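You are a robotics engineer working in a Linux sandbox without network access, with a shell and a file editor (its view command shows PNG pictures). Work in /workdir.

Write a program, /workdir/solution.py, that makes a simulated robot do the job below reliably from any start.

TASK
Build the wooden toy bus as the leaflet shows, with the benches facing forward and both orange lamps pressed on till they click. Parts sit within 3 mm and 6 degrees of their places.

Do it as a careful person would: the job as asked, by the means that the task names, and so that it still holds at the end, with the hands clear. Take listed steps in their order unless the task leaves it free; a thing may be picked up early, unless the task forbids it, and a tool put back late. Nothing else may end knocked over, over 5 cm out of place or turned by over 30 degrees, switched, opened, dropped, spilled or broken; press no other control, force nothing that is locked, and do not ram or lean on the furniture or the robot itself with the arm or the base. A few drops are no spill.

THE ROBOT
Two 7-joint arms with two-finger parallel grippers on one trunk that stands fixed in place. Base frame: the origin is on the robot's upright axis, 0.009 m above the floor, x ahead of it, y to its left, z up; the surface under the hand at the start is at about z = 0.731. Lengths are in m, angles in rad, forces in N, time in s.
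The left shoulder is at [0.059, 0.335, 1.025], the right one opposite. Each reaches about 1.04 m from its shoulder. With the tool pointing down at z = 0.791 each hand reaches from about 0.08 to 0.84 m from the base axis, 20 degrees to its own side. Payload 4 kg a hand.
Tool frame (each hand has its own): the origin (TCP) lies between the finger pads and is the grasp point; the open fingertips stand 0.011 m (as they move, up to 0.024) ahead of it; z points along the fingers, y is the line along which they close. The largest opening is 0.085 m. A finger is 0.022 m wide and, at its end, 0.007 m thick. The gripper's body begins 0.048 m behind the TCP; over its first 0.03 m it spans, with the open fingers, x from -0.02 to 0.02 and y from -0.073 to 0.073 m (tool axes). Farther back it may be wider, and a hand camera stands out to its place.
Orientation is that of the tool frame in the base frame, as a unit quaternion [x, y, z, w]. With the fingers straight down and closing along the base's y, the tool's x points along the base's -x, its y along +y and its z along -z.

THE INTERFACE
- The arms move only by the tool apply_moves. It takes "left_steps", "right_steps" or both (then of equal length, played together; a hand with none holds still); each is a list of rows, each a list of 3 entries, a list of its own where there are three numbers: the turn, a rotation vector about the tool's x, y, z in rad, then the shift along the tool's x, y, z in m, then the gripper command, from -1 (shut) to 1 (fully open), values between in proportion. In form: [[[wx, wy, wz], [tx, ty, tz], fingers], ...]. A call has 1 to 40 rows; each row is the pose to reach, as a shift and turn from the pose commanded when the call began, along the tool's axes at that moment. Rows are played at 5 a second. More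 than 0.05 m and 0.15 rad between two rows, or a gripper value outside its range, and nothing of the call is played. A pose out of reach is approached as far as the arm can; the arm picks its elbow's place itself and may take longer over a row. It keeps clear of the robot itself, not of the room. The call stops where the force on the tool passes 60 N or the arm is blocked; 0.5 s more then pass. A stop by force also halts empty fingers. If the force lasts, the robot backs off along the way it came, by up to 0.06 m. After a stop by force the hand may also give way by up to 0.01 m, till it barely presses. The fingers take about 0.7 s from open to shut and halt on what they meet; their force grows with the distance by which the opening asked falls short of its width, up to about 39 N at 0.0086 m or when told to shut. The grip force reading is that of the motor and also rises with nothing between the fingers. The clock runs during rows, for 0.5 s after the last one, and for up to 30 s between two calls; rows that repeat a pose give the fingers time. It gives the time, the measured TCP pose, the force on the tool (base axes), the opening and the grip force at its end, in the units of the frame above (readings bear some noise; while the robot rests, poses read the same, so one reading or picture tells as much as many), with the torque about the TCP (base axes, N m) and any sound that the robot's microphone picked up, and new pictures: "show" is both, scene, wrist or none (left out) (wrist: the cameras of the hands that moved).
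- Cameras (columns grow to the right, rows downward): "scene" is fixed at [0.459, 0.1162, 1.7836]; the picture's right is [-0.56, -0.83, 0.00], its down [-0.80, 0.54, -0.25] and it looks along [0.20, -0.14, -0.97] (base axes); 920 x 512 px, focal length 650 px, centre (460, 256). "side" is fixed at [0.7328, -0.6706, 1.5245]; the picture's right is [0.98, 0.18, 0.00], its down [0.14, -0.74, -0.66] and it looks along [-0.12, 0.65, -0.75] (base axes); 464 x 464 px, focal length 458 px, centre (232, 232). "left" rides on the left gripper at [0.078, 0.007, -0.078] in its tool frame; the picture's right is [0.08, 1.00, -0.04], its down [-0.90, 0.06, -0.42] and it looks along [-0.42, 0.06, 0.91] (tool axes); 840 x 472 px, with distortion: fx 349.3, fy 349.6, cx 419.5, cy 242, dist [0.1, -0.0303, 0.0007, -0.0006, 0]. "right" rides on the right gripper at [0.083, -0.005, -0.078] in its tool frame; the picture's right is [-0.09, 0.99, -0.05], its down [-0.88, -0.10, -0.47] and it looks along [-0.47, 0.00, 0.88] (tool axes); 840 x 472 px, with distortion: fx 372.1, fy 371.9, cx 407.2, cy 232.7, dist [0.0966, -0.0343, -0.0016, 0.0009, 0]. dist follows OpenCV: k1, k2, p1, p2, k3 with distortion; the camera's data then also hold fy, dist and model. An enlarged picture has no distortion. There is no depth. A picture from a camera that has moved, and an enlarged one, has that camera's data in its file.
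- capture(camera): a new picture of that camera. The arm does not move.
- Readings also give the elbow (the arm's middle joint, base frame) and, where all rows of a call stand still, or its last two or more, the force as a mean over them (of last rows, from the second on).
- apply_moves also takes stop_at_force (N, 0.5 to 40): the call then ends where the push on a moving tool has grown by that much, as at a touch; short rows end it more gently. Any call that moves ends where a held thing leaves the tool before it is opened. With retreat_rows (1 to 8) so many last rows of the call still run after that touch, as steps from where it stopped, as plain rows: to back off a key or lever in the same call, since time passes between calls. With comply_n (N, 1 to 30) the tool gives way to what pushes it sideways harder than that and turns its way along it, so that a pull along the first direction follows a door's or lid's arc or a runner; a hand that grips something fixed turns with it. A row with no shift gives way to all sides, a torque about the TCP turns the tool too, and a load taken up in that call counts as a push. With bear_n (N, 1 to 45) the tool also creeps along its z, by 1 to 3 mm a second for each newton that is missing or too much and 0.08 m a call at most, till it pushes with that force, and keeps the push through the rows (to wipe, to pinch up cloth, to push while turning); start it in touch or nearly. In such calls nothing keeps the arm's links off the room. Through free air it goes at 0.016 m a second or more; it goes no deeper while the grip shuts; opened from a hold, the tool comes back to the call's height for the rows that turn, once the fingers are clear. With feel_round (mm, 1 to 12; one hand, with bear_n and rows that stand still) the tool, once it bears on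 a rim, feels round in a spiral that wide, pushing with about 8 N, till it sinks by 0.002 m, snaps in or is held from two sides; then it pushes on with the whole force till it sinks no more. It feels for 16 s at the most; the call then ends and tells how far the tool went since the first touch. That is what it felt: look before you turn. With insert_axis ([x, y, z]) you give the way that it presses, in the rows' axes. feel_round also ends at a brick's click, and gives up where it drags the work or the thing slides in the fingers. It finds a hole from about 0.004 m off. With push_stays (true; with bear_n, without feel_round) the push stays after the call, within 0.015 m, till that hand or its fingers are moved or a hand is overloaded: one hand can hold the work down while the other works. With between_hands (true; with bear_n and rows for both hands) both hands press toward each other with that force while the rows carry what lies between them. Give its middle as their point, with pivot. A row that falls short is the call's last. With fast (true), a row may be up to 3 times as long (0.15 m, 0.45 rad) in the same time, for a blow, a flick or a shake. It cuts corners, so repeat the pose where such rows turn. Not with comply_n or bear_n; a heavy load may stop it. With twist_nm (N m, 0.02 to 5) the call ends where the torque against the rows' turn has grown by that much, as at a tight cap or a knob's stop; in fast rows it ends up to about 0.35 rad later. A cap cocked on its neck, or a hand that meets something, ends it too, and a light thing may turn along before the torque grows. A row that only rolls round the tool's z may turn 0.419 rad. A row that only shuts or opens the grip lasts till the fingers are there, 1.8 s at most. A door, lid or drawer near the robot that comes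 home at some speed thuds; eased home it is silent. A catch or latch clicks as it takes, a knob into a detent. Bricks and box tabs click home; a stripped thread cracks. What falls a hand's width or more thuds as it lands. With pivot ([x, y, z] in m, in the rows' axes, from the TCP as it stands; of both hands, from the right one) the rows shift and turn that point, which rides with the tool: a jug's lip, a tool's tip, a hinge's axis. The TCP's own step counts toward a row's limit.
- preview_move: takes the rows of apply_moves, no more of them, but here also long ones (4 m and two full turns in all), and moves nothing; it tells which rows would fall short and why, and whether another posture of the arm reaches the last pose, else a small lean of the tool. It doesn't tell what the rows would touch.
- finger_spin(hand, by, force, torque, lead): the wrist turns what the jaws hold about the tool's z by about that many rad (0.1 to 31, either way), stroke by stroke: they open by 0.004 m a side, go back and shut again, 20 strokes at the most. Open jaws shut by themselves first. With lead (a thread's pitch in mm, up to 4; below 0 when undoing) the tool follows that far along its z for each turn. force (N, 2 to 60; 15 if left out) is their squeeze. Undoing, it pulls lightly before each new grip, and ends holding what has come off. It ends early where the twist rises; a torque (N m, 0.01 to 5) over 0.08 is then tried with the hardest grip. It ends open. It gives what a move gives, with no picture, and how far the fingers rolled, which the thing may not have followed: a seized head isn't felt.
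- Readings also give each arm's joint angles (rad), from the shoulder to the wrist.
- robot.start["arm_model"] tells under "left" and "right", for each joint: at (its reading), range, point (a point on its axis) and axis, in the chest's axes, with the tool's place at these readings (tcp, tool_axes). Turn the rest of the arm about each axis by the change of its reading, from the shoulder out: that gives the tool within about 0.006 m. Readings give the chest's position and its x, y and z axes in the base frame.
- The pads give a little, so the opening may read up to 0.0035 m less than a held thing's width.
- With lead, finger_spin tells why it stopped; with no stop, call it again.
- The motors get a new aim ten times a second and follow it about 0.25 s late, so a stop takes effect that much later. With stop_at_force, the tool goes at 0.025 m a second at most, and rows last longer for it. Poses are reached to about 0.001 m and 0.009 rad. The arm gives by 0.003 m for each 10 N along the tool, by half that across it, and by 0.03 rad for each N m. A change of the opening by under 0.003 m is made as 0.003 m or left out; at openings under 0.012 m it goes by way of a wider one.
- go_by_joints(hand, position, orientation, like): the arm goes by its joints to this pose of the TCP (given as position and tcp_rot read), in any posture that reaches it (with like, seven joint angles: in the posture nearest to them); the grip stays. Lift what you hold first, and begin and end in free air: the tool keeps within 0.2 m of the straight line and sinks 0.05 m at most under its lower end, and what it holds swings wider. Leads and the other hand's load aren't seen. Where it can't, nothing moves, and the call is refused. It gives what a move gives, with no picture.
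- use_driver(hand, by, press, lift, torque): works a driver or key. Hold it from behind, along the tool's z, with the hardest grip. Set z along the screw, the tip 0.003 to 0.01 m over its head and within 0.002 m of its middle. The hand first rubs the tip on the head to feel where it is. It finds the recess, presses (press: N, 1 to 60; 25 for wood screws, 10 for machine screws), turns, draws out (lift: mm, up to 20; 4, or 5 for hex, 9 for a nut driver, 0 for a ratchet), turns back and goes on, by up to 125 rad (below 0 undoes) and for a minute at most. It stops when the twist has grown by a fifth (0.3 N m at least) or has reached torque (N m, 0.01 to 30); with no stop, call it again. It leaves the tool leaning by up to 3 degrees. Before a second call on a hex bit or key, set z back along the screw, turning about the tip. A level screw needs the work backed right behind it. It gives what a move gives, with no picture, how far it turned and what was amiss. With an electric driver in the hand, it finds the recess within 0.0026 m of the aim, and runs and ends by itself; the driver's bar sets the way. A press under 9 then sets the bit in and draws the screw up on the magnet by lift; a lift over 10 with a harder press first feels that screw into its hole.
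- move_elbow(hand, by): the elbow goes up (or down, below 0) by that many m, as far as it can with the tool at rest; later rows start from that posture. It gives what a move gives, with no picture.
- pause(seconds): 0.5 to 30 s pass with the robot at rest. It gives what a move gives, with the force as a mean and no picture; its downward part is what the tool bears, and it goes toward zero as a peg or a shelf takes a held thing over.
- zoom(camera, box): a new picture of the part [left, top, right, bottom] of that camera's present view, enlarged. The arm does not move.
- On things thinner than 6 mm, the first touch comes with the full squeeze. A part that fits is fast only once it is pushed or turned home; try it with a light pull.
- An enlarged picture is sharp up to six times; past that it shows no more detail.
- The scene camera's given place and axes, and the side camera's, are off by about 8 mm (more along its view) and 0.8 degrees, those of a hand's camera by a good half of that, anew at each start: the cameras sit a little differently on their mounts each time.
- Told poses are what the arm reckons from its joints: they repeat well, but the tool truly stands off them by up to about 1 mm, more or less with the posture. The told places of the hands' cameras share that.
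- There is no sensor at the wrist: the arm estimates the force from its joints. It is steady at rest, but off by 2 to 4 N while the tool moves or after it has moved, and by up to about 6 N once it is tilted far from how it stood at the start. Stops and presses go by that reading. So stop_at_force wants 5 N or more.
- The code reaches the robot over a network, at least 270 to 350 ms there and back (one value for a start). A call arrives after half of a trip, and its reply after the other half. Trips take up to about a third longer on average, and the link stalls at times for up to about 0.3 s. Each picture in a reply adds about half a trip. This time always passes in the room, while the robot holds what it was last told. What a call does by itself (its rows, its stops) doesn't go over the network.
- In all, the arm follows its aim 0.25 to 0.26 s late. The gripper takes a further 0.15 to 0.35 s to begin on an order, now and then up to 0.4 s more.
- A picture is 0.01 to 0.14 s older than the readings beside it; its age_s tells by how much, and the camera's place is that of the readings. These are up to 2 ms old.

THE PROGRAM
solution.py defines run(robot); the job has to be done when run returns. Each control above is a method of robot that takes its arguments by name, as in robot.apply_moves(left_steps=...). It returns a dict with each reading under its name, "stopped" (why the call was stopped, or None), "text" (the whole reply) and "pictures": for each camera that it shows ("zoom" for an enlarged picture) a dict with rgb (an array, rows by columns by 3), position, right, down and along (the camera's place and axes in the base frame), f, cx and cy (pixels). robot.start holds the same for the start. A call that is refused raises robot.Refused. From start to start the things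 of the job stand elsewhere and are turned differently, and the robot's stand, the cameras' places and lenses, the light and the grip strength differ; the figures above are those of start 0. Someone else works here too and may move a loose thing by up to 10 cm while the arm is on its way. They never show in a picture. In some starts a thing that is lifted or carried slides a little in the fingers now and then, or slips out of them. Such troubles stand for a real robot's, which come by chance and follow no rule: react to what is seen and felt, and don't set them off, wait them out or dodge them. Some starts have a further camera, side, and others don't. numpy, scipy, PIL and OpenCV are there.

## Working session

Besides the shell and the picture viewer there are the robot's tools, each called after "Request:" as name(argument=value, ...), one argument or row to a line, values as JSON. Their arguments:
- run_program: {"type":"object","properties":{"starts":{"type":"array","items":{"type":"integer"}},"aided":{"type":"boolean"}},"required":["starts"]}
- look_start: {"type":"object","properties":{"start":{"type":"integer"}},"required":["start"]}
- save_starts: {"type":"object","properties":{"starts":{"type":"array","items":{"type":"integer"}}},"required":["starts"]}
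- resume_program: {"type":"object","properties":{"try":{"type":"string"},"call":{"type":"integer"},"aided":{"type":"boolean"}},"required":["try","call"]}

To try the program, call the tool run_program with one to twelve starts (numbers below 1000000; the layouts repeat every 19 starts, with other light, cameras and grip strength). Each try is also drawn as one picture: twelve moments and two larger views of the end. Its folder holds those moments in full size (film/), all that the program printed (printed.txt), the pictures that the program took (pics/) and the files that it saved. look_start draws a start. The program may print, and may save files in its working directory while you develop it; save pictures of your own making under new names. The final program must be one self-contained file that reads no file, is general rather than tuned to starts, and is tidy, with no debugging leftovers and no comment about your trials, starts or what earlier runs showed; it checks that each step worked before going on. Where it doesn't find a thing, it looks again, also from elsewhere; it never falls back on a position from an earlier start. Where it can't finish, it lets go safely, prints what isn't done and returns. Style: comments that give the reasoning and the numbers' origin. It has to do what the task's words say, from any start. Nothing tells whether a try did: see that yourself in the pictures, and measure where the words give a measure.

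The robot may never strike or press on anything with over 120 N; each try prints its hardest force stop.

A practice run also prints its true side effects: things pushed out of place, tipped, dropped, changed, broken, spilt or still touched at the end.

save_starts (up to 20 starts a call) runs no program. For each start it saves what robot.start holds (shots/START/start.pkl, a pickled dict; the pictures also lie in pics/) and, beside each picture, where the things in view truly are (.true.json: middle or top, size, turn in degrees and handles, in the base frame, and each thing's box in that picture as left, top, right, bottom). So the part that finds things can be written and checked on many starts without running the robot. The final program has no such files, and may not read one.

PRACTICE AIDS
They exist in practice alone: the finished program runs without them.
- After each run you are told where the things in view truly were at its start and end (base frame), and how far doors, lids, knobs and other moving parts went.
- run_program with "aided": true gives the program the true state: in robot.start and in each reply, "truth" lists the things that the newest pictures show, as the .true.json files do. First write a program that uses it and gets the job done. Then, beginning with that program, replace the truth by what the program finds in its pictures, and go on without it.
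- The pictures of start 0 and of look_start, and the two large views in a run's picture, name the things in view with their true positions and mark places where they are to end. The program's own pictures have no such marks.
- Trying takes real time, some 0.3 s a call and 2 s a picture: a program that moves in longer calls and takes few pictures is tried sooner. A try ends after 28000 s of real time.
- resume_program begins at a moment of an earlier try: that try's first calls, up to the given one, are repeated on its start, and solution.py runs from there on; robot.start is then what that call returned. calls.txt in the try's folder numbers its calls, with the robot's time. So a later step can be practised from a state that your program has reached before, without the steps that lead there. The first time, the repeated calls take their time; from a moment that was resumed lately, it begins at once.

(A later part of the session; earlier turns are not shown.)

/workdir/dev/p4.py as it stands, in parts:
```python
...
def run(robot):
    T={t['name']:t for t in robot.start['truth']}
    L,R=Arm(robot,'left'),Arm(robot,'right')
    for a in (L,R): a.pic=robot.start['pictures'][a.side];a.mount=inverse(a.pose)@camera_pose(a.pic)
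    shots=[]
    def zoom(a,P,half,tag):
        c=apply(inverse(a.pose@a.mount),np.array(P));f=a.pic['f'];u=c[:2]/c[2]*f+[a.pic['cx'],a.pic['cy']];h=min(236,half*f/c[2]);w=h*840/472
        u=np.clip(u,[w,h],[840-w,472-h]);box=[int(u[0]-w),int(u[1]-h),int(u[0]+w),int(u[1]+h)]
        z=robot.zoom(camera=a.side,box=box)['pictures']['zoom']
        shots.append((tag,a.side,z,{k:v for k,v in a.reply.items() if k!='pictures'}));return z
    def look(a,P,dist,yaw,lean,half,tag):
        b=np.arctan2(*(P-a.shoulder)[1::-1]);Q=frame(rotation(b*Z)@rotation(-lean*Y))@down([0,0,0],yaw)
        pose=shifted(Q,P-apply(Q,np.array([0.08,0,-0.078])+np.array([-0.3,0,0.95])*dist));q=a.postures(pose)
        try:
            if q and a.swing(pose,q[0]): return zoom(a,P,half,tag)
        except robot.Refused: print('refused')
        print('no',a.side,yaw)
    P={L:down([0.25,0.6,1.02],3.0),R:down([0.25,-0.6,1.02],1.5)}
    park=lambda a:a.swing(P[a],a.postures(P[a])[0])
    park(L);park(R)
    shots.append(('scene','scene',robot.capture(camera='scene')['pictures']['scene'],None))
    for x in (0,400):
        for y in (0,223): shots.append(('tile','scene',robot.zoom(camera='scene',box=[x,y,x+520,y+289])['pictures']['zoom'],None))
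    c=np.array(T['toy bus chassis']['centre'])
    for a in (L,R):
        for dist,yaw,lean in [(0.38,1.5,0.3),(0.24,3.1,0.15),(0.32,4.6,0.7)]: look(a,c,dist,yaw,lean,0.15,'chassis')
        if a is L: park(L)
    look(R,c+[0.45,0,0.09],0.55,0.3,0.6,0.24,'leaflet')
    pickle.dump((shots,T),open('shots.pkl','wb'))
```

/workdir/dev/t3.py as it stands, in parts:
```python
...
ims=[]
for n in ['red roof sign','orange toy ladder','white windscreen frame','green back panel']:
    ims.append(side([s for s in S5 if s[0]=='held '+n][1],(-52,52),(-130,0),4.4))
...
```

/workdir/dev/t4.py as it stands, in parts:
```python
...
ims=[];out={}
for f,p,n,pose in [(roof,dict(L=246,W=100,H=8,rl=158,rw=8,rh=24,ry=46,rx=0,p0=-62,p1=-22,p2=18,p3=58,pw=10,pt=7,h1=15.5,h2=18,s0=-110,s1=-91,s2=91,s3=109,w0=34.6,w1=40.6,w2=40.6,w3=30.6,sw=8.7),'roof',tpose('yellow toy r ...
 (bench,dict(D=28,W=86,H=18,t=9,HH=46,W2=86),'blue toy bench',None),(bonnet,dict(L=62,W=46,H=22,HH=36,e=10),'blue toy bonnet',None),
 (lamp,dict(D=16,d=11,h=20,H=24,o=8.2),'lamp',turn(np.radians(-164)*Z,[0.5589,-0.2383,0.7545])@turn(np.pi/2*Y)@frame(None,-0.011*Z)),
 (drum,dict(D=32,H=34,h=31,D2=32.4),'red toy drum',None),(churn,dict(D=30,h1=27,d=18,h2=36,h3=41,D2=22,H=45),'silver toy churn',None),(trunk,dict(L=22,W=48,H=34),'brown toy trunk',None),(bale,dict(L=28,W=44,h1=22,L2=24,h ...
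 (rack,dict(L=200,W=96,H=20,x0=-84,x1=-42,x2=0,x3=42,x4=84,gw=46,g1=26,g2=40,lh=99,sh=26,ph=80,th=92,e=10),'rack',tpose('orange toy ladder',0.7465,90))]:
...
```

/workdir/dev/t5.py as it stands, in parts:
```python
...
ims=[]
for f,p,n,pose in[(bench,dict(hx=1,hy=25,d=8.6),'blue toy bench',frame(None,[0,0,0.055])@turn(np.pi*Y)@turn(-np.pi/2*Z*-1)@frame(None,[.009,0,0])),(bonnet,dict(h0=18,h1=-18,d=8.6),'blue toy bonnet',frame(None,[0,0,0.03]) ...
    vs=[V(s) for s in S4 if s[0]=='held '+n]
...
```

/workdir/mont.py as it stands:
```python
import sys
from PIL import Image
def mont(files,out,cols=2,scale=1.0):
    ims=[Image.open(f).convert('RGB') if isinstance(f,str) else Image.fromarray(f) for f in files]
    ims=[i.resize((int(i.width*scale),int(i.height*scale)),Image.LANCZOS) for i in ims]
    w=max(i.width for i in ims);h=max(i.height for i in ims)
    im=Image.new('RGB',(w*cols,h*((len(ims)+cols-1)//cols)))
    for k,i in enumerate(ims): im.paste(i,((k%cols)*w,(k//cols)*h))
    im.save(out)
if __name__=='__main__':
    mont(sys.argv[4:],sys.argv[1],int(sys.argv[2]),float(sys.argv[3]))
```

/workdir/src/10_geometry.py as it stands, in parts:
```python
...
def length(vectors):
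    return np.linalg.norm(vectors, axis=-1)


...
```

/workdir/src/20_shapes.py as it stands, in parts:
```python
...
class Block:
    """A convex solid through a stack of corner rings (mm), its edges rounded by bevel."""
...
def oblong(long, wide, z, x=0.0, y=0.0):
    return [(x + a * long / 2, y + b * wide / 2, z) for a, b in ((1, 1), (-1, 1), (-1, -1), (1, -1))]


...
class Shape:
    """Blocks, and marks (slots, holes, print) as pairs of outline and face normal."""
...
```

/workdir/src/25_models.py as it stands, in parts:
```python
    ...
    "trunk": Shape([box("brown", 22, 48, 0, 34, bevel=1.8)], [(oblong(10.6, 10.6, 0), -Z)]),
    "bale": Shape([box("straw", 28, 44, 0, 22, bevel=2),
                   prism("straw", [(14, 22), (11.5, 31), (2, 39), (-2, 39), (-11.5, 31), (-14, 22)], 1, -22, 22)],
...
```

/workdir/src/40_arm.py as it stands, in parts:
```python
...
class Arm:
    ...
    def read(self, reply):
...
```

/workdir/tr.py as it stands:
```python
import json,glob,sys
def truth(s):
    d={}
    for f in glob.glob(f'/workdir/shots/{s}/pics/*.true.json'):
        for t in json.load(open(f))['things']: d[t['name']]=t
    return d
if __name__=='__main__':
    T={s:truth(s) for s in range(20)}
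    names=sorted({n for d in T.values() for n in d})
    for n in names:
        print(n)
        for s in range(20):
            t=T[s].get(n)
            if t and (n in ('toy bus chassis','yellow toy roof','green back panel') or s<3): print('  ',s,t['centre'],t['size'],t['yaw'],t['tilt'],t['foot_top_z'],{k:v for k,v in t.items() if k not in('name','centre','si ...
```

View /workdir/pics/lf1.png

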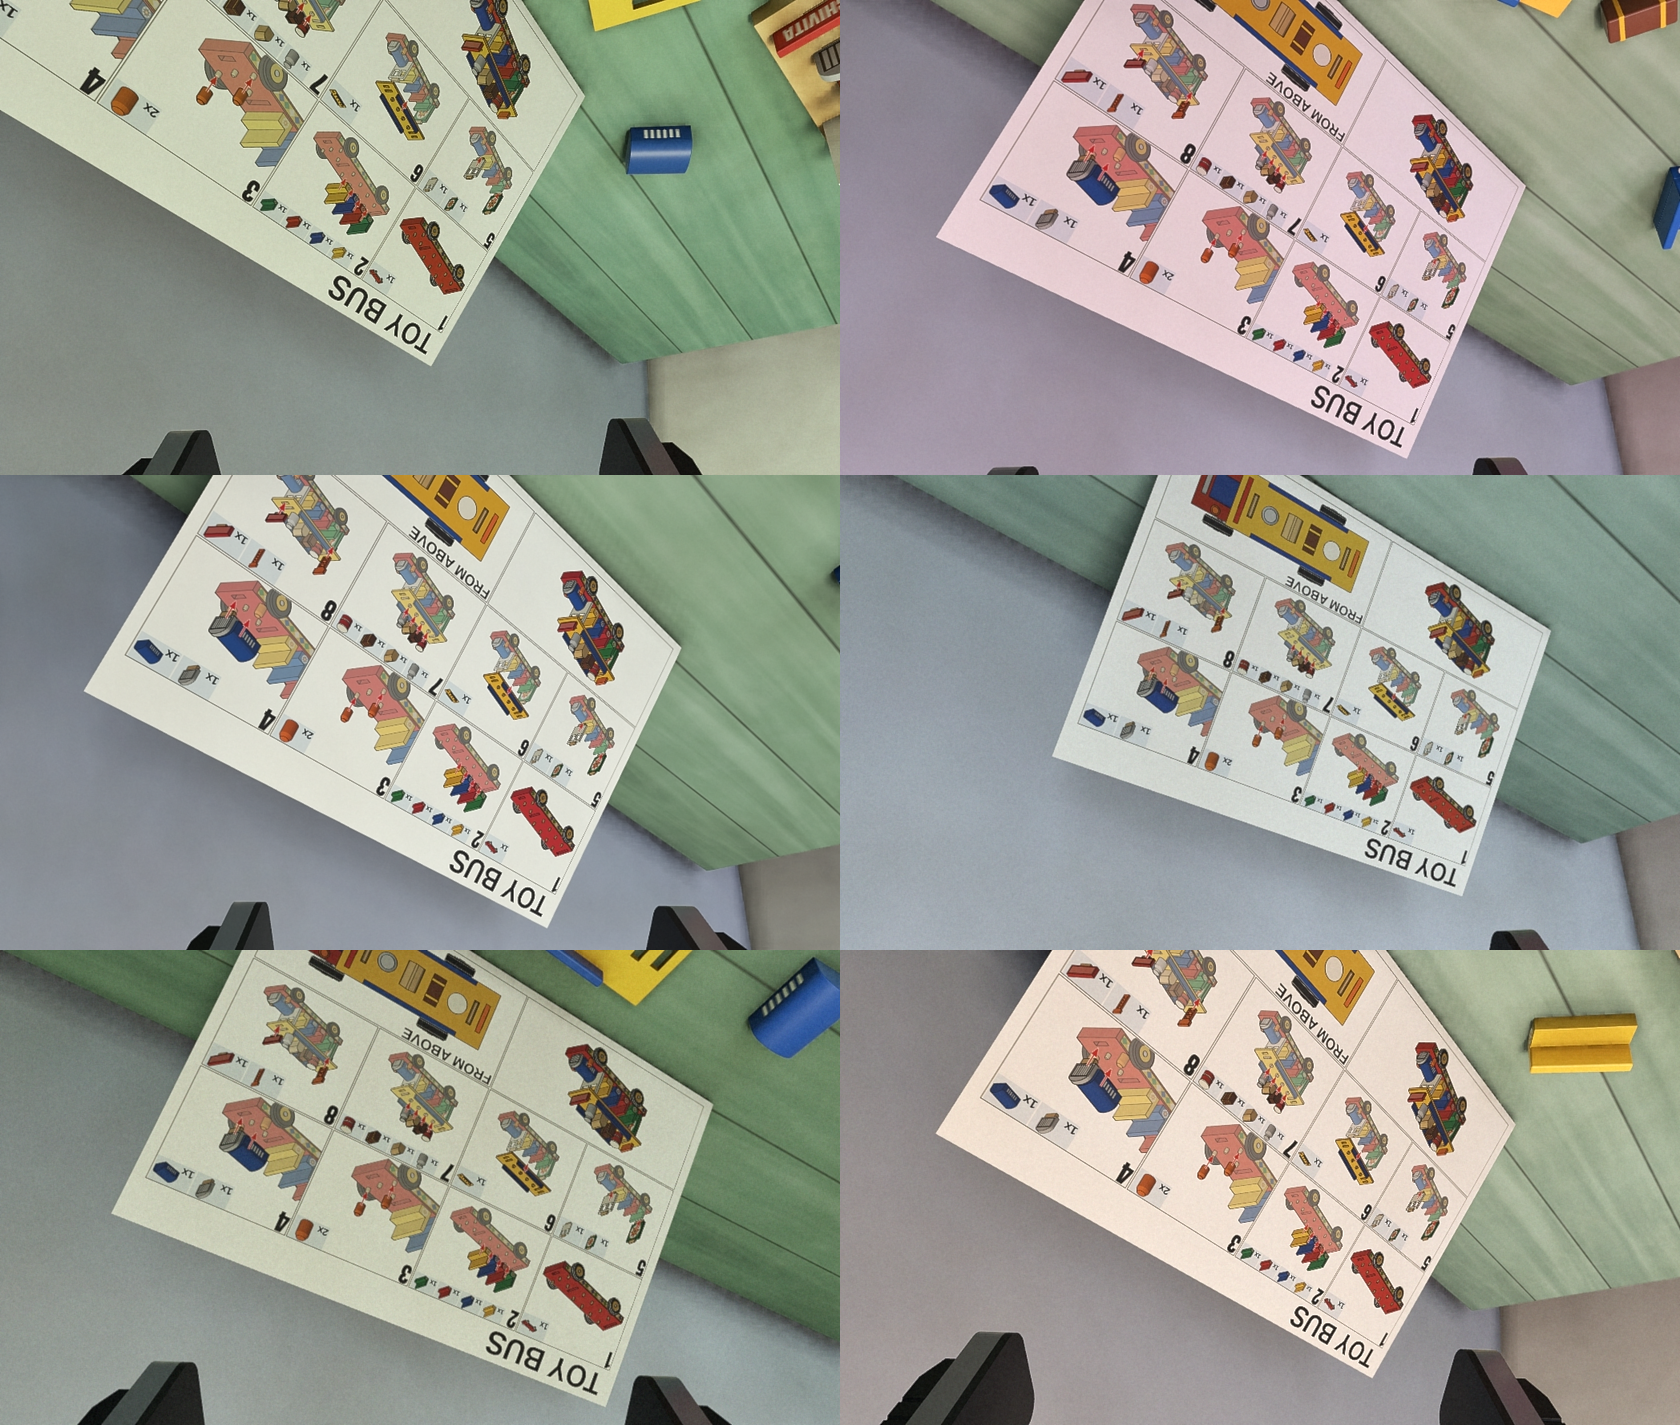

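View /workdir/pics/lf2.png

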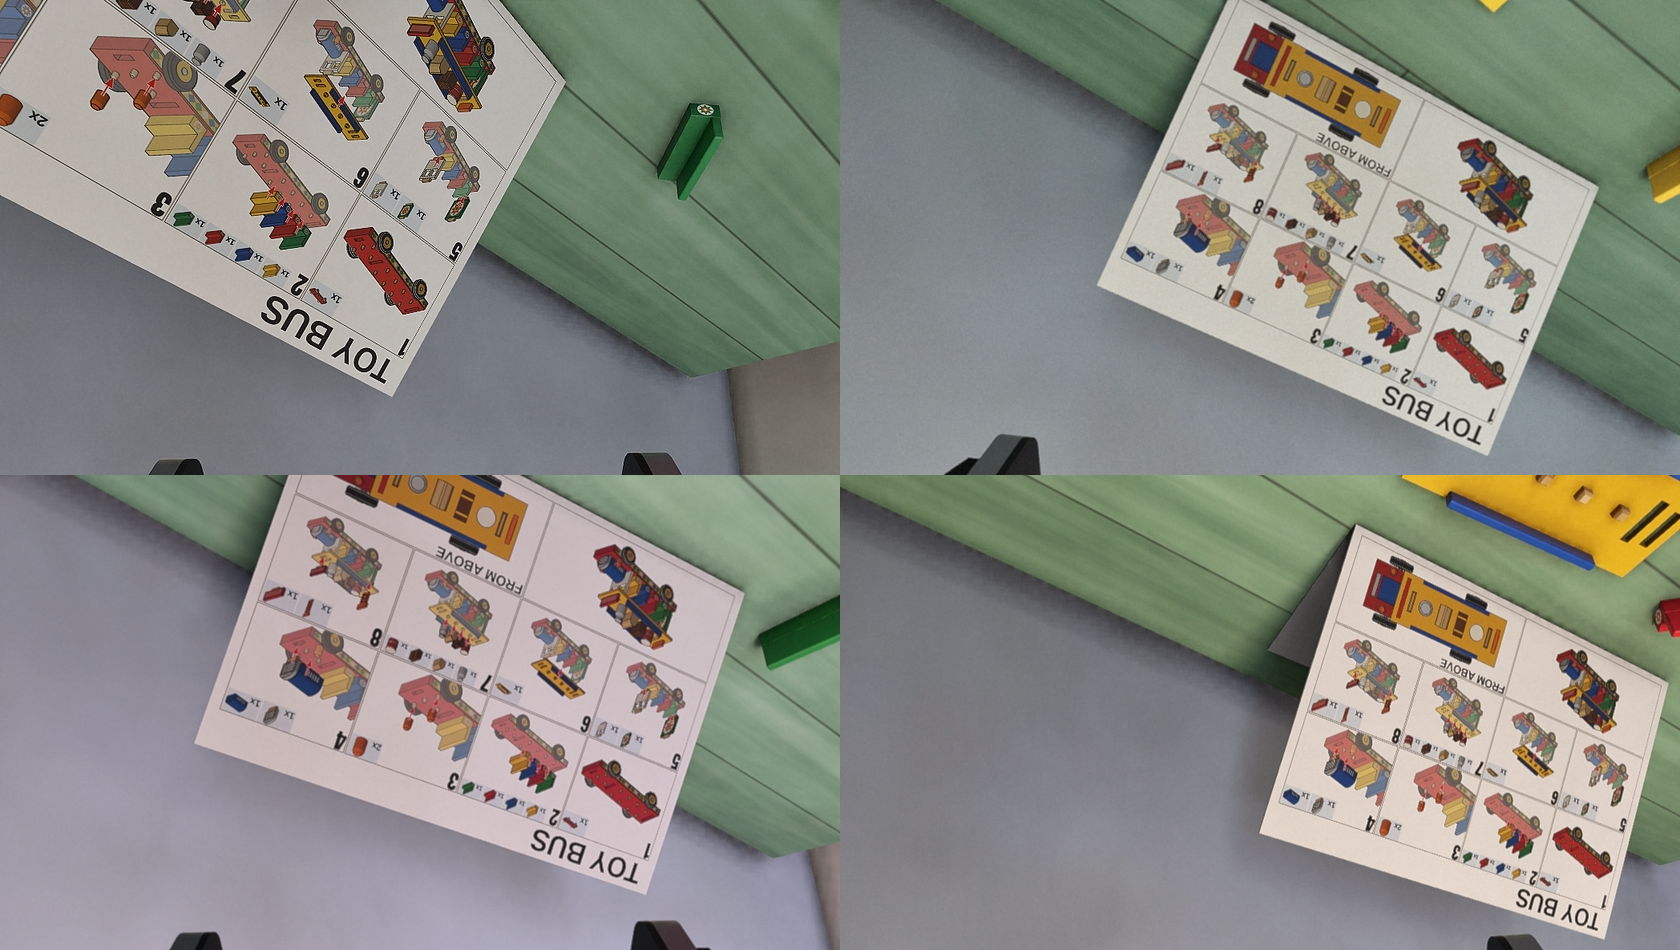

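View /workdir/pics/lf1.png

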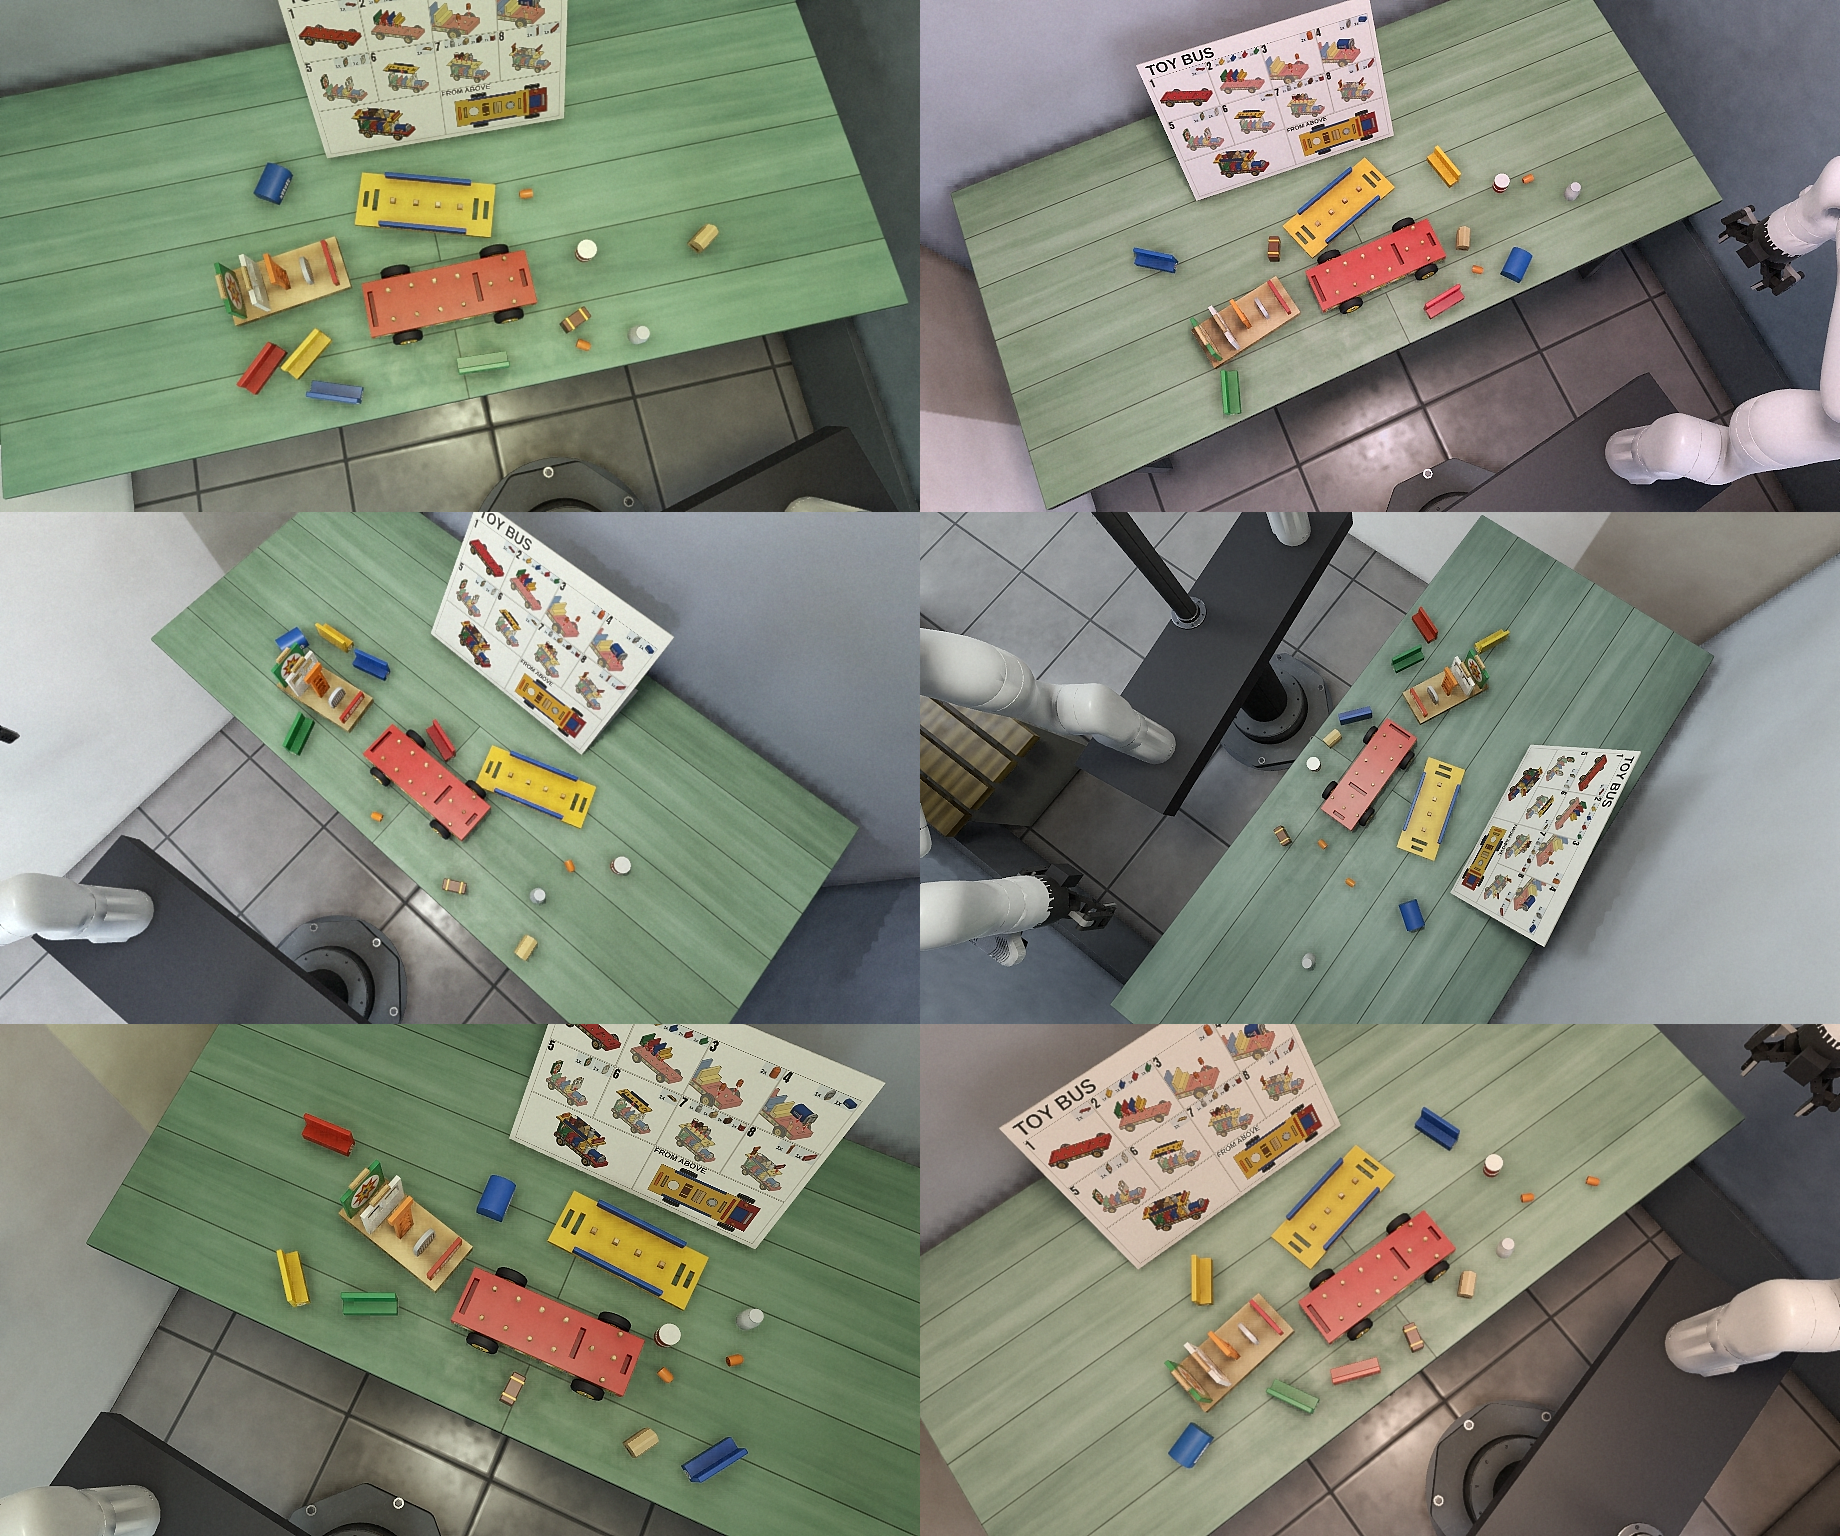

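View /workdir/pics/lf2.png

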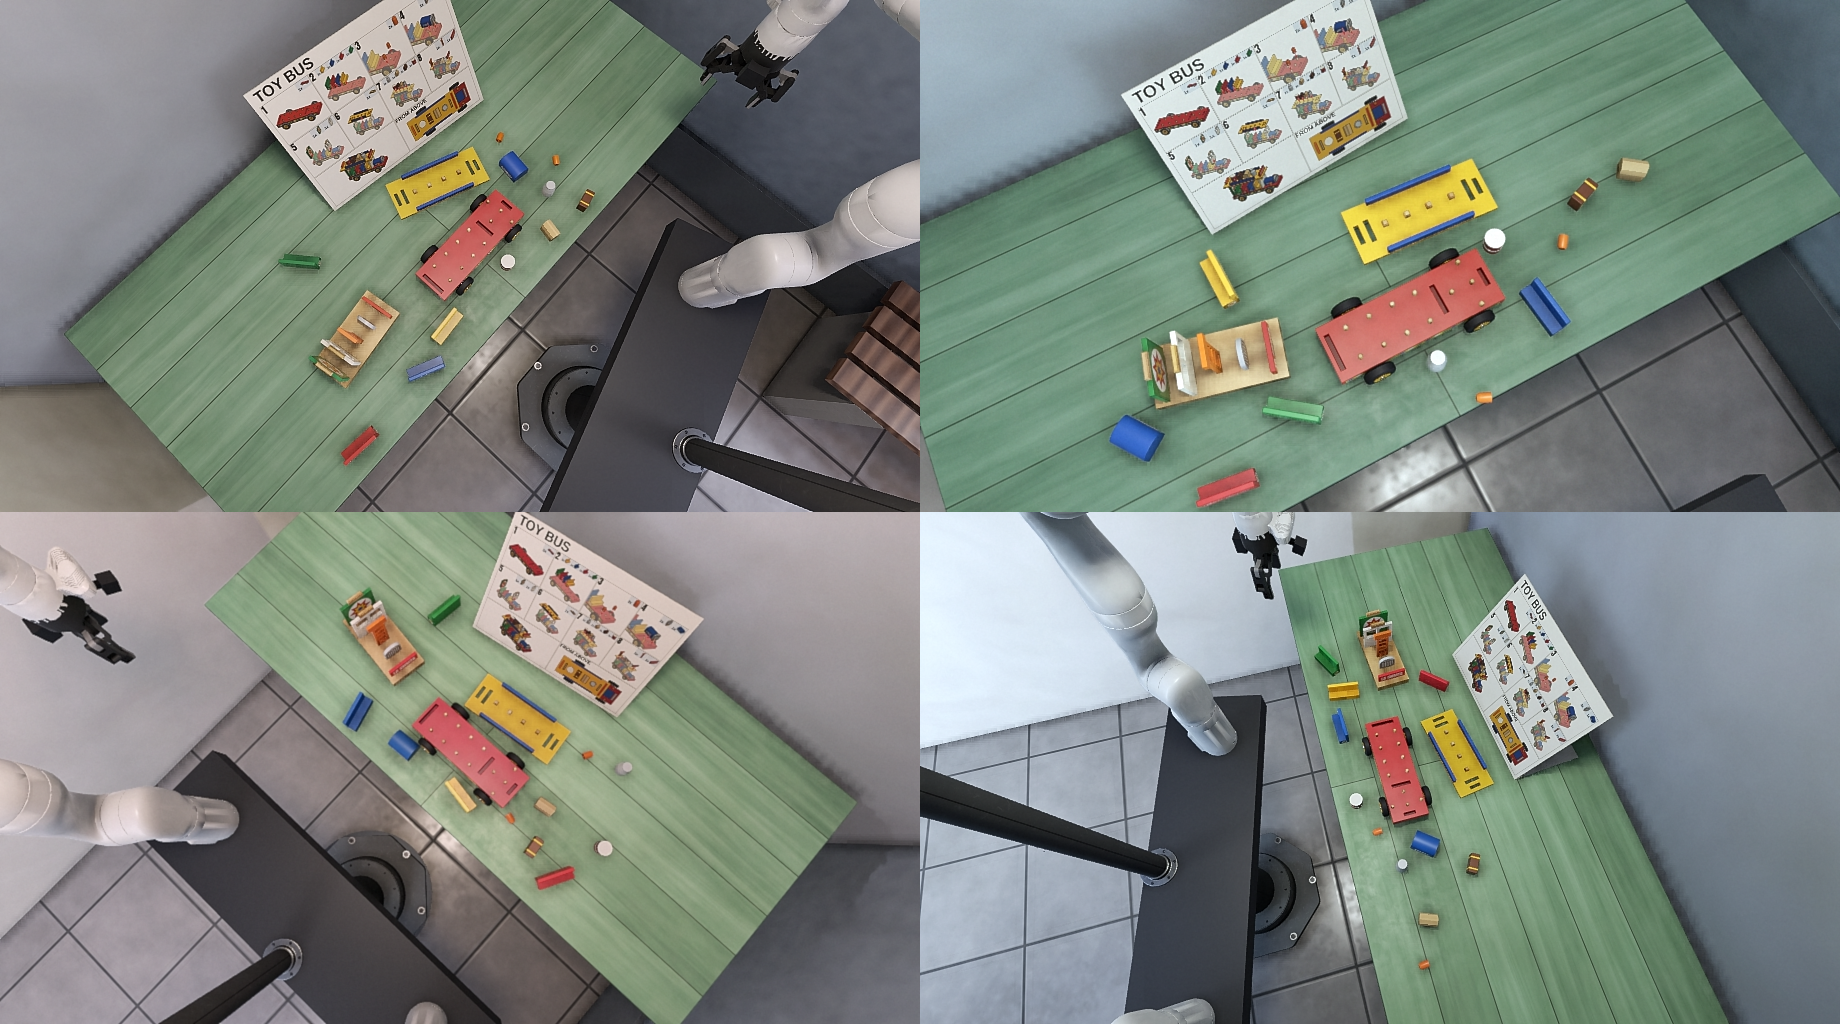

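View /workdir/pics/lf3.png

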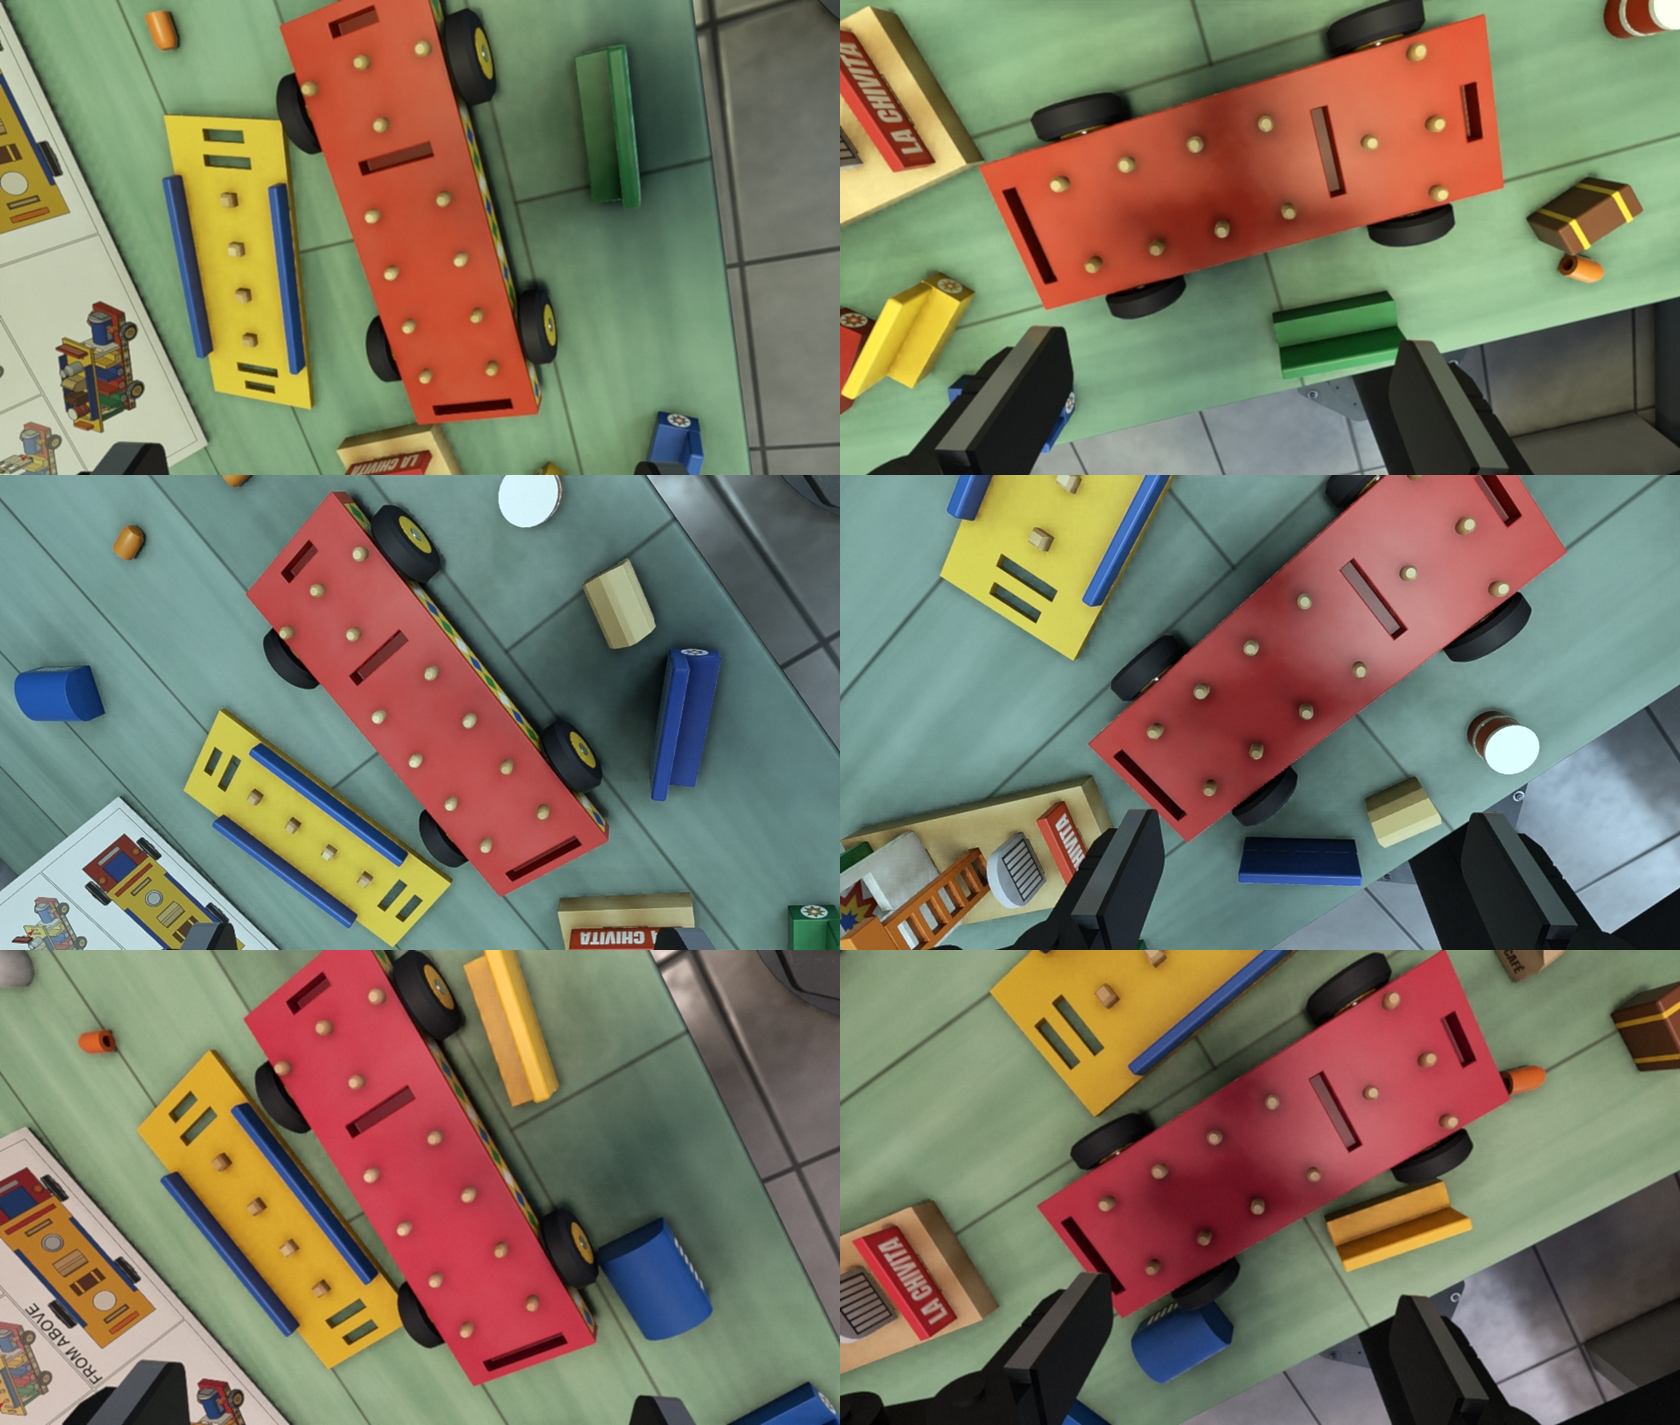

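```bash
cd /workdir && python3 - <<'E'
import re
p='src/25_models.py';s=open(p).read()
a=s.index('    "bale": Shape(');b=s.index('    "churn"')
s=s[:a]+'''    "bale": Shape([box("straw", 28, 42, 0, 24, bevel=2),
                   Block("straw", [oblong(28, 42, 24), oblong(22, 42, 32)]),
                   Block("straw", [oblong(22, 42, 32), oblong(4, 44, 39)])],
                  [(oblong(10.6, 10.6, 0), -Z)]),
'''+s[b:]
open(p,'w').write(s)
E
cat > dev/v1.py <<'E'
from lib import *
for s in range(95,105):
    sh,T=pickle.load(open(f'runs/006_start{s}/shots.pkl','rb'));T0=truth(s%19)
    d=max(length(np.array(T[n]['centre'])-T0[n]['centre']) for n in T if n in T0)
    print(s,'maxdiff',round(d,4),'scales',[round(max(T[n]['size'])/k,3) for n,k in (('toy bus chassis',.286),('yellow toy roof',.246),('red toy bench',.086),('blue toy bonnet',.062),('brown toy trunk',.048),('silver toy churn',.045),('green back panel',.105)) if n in T],round(max(T0['toy bus chassis']['size'])/.286,3))
    out=[]
    for t in sh:
        im=t[2]['rgb'].reshape(-1,3)[::7].astype(float);g=(im[:,1]>im[:,0]*1.03)&(im[:,1]>im[:,2]*1.0)
        out.append(t[1][0]+str(np.median(im[g],0).astype(int)).replace(' ',','))
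    print('   ',*out)
for t in sh[:7]: print({k:np.round(v,4).tolist() if k!='model' else v for k,v in t[2].items() if k!='rgb'})
print(T['toy bus chassis'],T['red toy bench'])
E
python3 dev/v1.py
```

```text
95 maxdiff 0.0 scales [0.948, 0.947, 0.953, 0.952, 0.958, 0.956, 0.952] 0.948
    s[120,151,115] s[113,142,110] s[118,151,114] s[113,145,107] s[115,146,107] l[118,147,113] l[129,165,124] l[127,163,122] r[131,162,124] r[130,163,127] r[108,135,105] r[130,146,130]
96 maxdiff 0.0 scales [0.951, 0.951, 0.953, 0.952, 0.958, 0.956, 0.952] 0.951
    s[147,156,133] s[126,136,113] s[138,148,125] s[138,147,123] s[153,160,138] l[118,127,108] l[126,135,115] l[130,139,119] r[133,139,117] r[144,150,126] r[124,130,110] r[149,157,134]
97 maxdiff 0.0 scales [0.983, 0.984, 0.988, 0.984, 0.979, 0.978, 0.981] 0.983
    s[129,154,126] s[120,145,117] s[141,163,137] s[121,145,118] s[121,145,117] l[127,154,122] l[132,159,126] l[132,158,127] r[122,145,118] r[125,149,120] r[126,150,121] r[132,157,127]
98 maxdiff 0.0 scales [0.923, 0.923, 0.919, 0.919, 0.917, 0.933, 0.924] 0.923
    s[115,134,121] s[116,132,119] s[119,137,124] s[115,135,122] s[120,138,124] l[108,142,136] l[117,152,146] l[111,146,140] r[124,146,134] r[132,157,144] r[125,147,136]
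99 maxdiff 0.001 scales [1.0, 1.0, 1.0, 1.0, 1.0, 1.0, 1.0] 1.0
    s[100,124,,91] s[,97,122,,89] s[110,134,101] s[,99,121,,89] s[100,123,,90] l[,93,116,,84] l[,98,119,,85] l[105,128,,93] r[,95,118,,87] r[105,131,,96] r[,99,124,,91] r[124,136,126]
100 maxdiff 0.0 scales [0.944, 0.943, 0.942, 0.952, 0.938, 0.956, 0.943] 0.944
    s[145,151,125] s[124,130,106] s[131,137,112] s[135,141,115] s[150,156,128] l[144,151,125] l[157,165,136] l[147,155,129] r[152,162,136] r[142,152,128] r[159,171,145]
101 maxdiff 0.0 scales [0.934, 0.931, 0.93, 0.935, 0.938, 0.933, 0.933] 0.934
    s[118,140,114] s[,97,117,,93] s[103,125,100] s[105,126,100] s[119,136,111] l[106,127,100] l[123,146,115] l[125,148,117] r[103,126,101] r[104,127,102] r[103,127,103]
102 maxdiff 0.0 scales [0.997, 1.0, 1.0, 1.0, 1.0, 1.0, 1.0] 0.997
    s[113,147,124] s[105,138,115] s[105,138,116] s[105,139,116] s[115,148,125] l[,88,115,,94] l[,90,117,,94] l[,97,126,104] r[105,131,105] r[,92,115,,91] r[110,135,108] r[105,128,104]
103 maxdiff 0.0 scales [0.99, 0.988, 0.988, 0.984, 0.979, 1.0, 0.99] 0.99
    s[138,157,126] s[126,146,116] s[156,171,141] s[126,145,115] s[124,143,113] l[127,147,117] l[130,150,118] l[133,153,122] r[128,150,126] r[119,139,117] r[124,144,121] r[125,147,124]
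104 maxdiff 0.001 scales [0.948, 0.947, 0.942, 0.952, 0.938, 0.956, 0.943] 0.948
    s[115,146,116] s[,99,128,101] s[122,151,122] s[108,139,109] s[108,137,108] l[108,130,,97] l[103,123,,92] r[118,136,102] r[122,140,105] r[121,139,105] r[117,137,102]
{'position': [0.4641, -0.1777, 1.7784], 'right': [0.9995, -0.0317, 0.0], 'down': [-0.0294, -0.9281, -0.3711], 'along': [0.0118, 0.3709, -0.9286], 'f': 437.2, 'cx': 460.0, 'cy': 256.0, 'age_s': 0.109}
{'position': [0.4641, -0.1777, 1.7784], 'right': [0.9995, -0.0317, 0.0], 'down': [-0.0294, -0.9281, -0.3711], 'along': [0.0118, 0.3709, -0.9286], 'f': 773.5, 'cx': 813.8, 'cy': 452.9, 'age_s': 0.07}
{'position': [0.4641, -0.1777, 1.7784], 'right': [0.9995, -0.0317, 0.0], 'down': [-0.0294, -0.9281, -0.3711], 'along': [0.0118, 0.3709, -0.9286], 'f': 773.5, 'cx': 813.8, 'cy': 59.1, 'age_s': 0.094}
{'position': [0.4641, -0.1777, 1.7784], 'right': [0.9995, -0.0317, 0.0], 'down': [-0.0294, -0.9281, -0.3711], 'along': [0.0118, 0.3709, -0.9286], 'f': 773.5, 'cx': 106.2, 'cy': 452.9, 'age_s': 0.059}
{'position': [0.4641, -0.1777, 1.7784], 'right': [0.9995, -0.0317, 0.0], 'down': [-0.0294, -0.9281, -0.3711], 'along': [0.0118, 0.3709, -0.9286], 'f': 773.5, 'cx': 106.2, 'cy': 59.1, 'age_s': 0.117}
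{'position': [0.3817, 0.1302, 1.125], 'right': [-0.9063, 0.314, -0.283], 'down': [0.1905, 0.901, 0.3897], 'along': [0.3774, 0.2994, -0.8764], 'f': 605.1, 'cx': 426.7, 'cy': 286.9, 'age_s': 0.026}
{'position': [0.5571, 0.2023, 1.0196], 'right': [-0.2965, -0.9551, 0.0041], 'down': [-0.9285, 0.2894, 0.2326], 'along': [-0.2233, 0.0652, -0.9726], 'f': 405.9, 'cx': 433.3, 'cy': 245.2, 'age_s': 0.057}
{'name': 'toy bus chassis', 'centre': [0.521, 0.214, 0.783], 'size': [0.271, 0.089, 0.03], 'yaw': -78.0, 'tilt': 0, 'foot_top_z': [0.767, 0.798]} {'name': 'red toy bench', 'centre': [0.644, 0.477, 0.768], 'size': [0.027, 0.081, 0.044], 'yaw': 59.0, 'tilt': 0, 'foot_top_z': [0.747, 0.79]}
```

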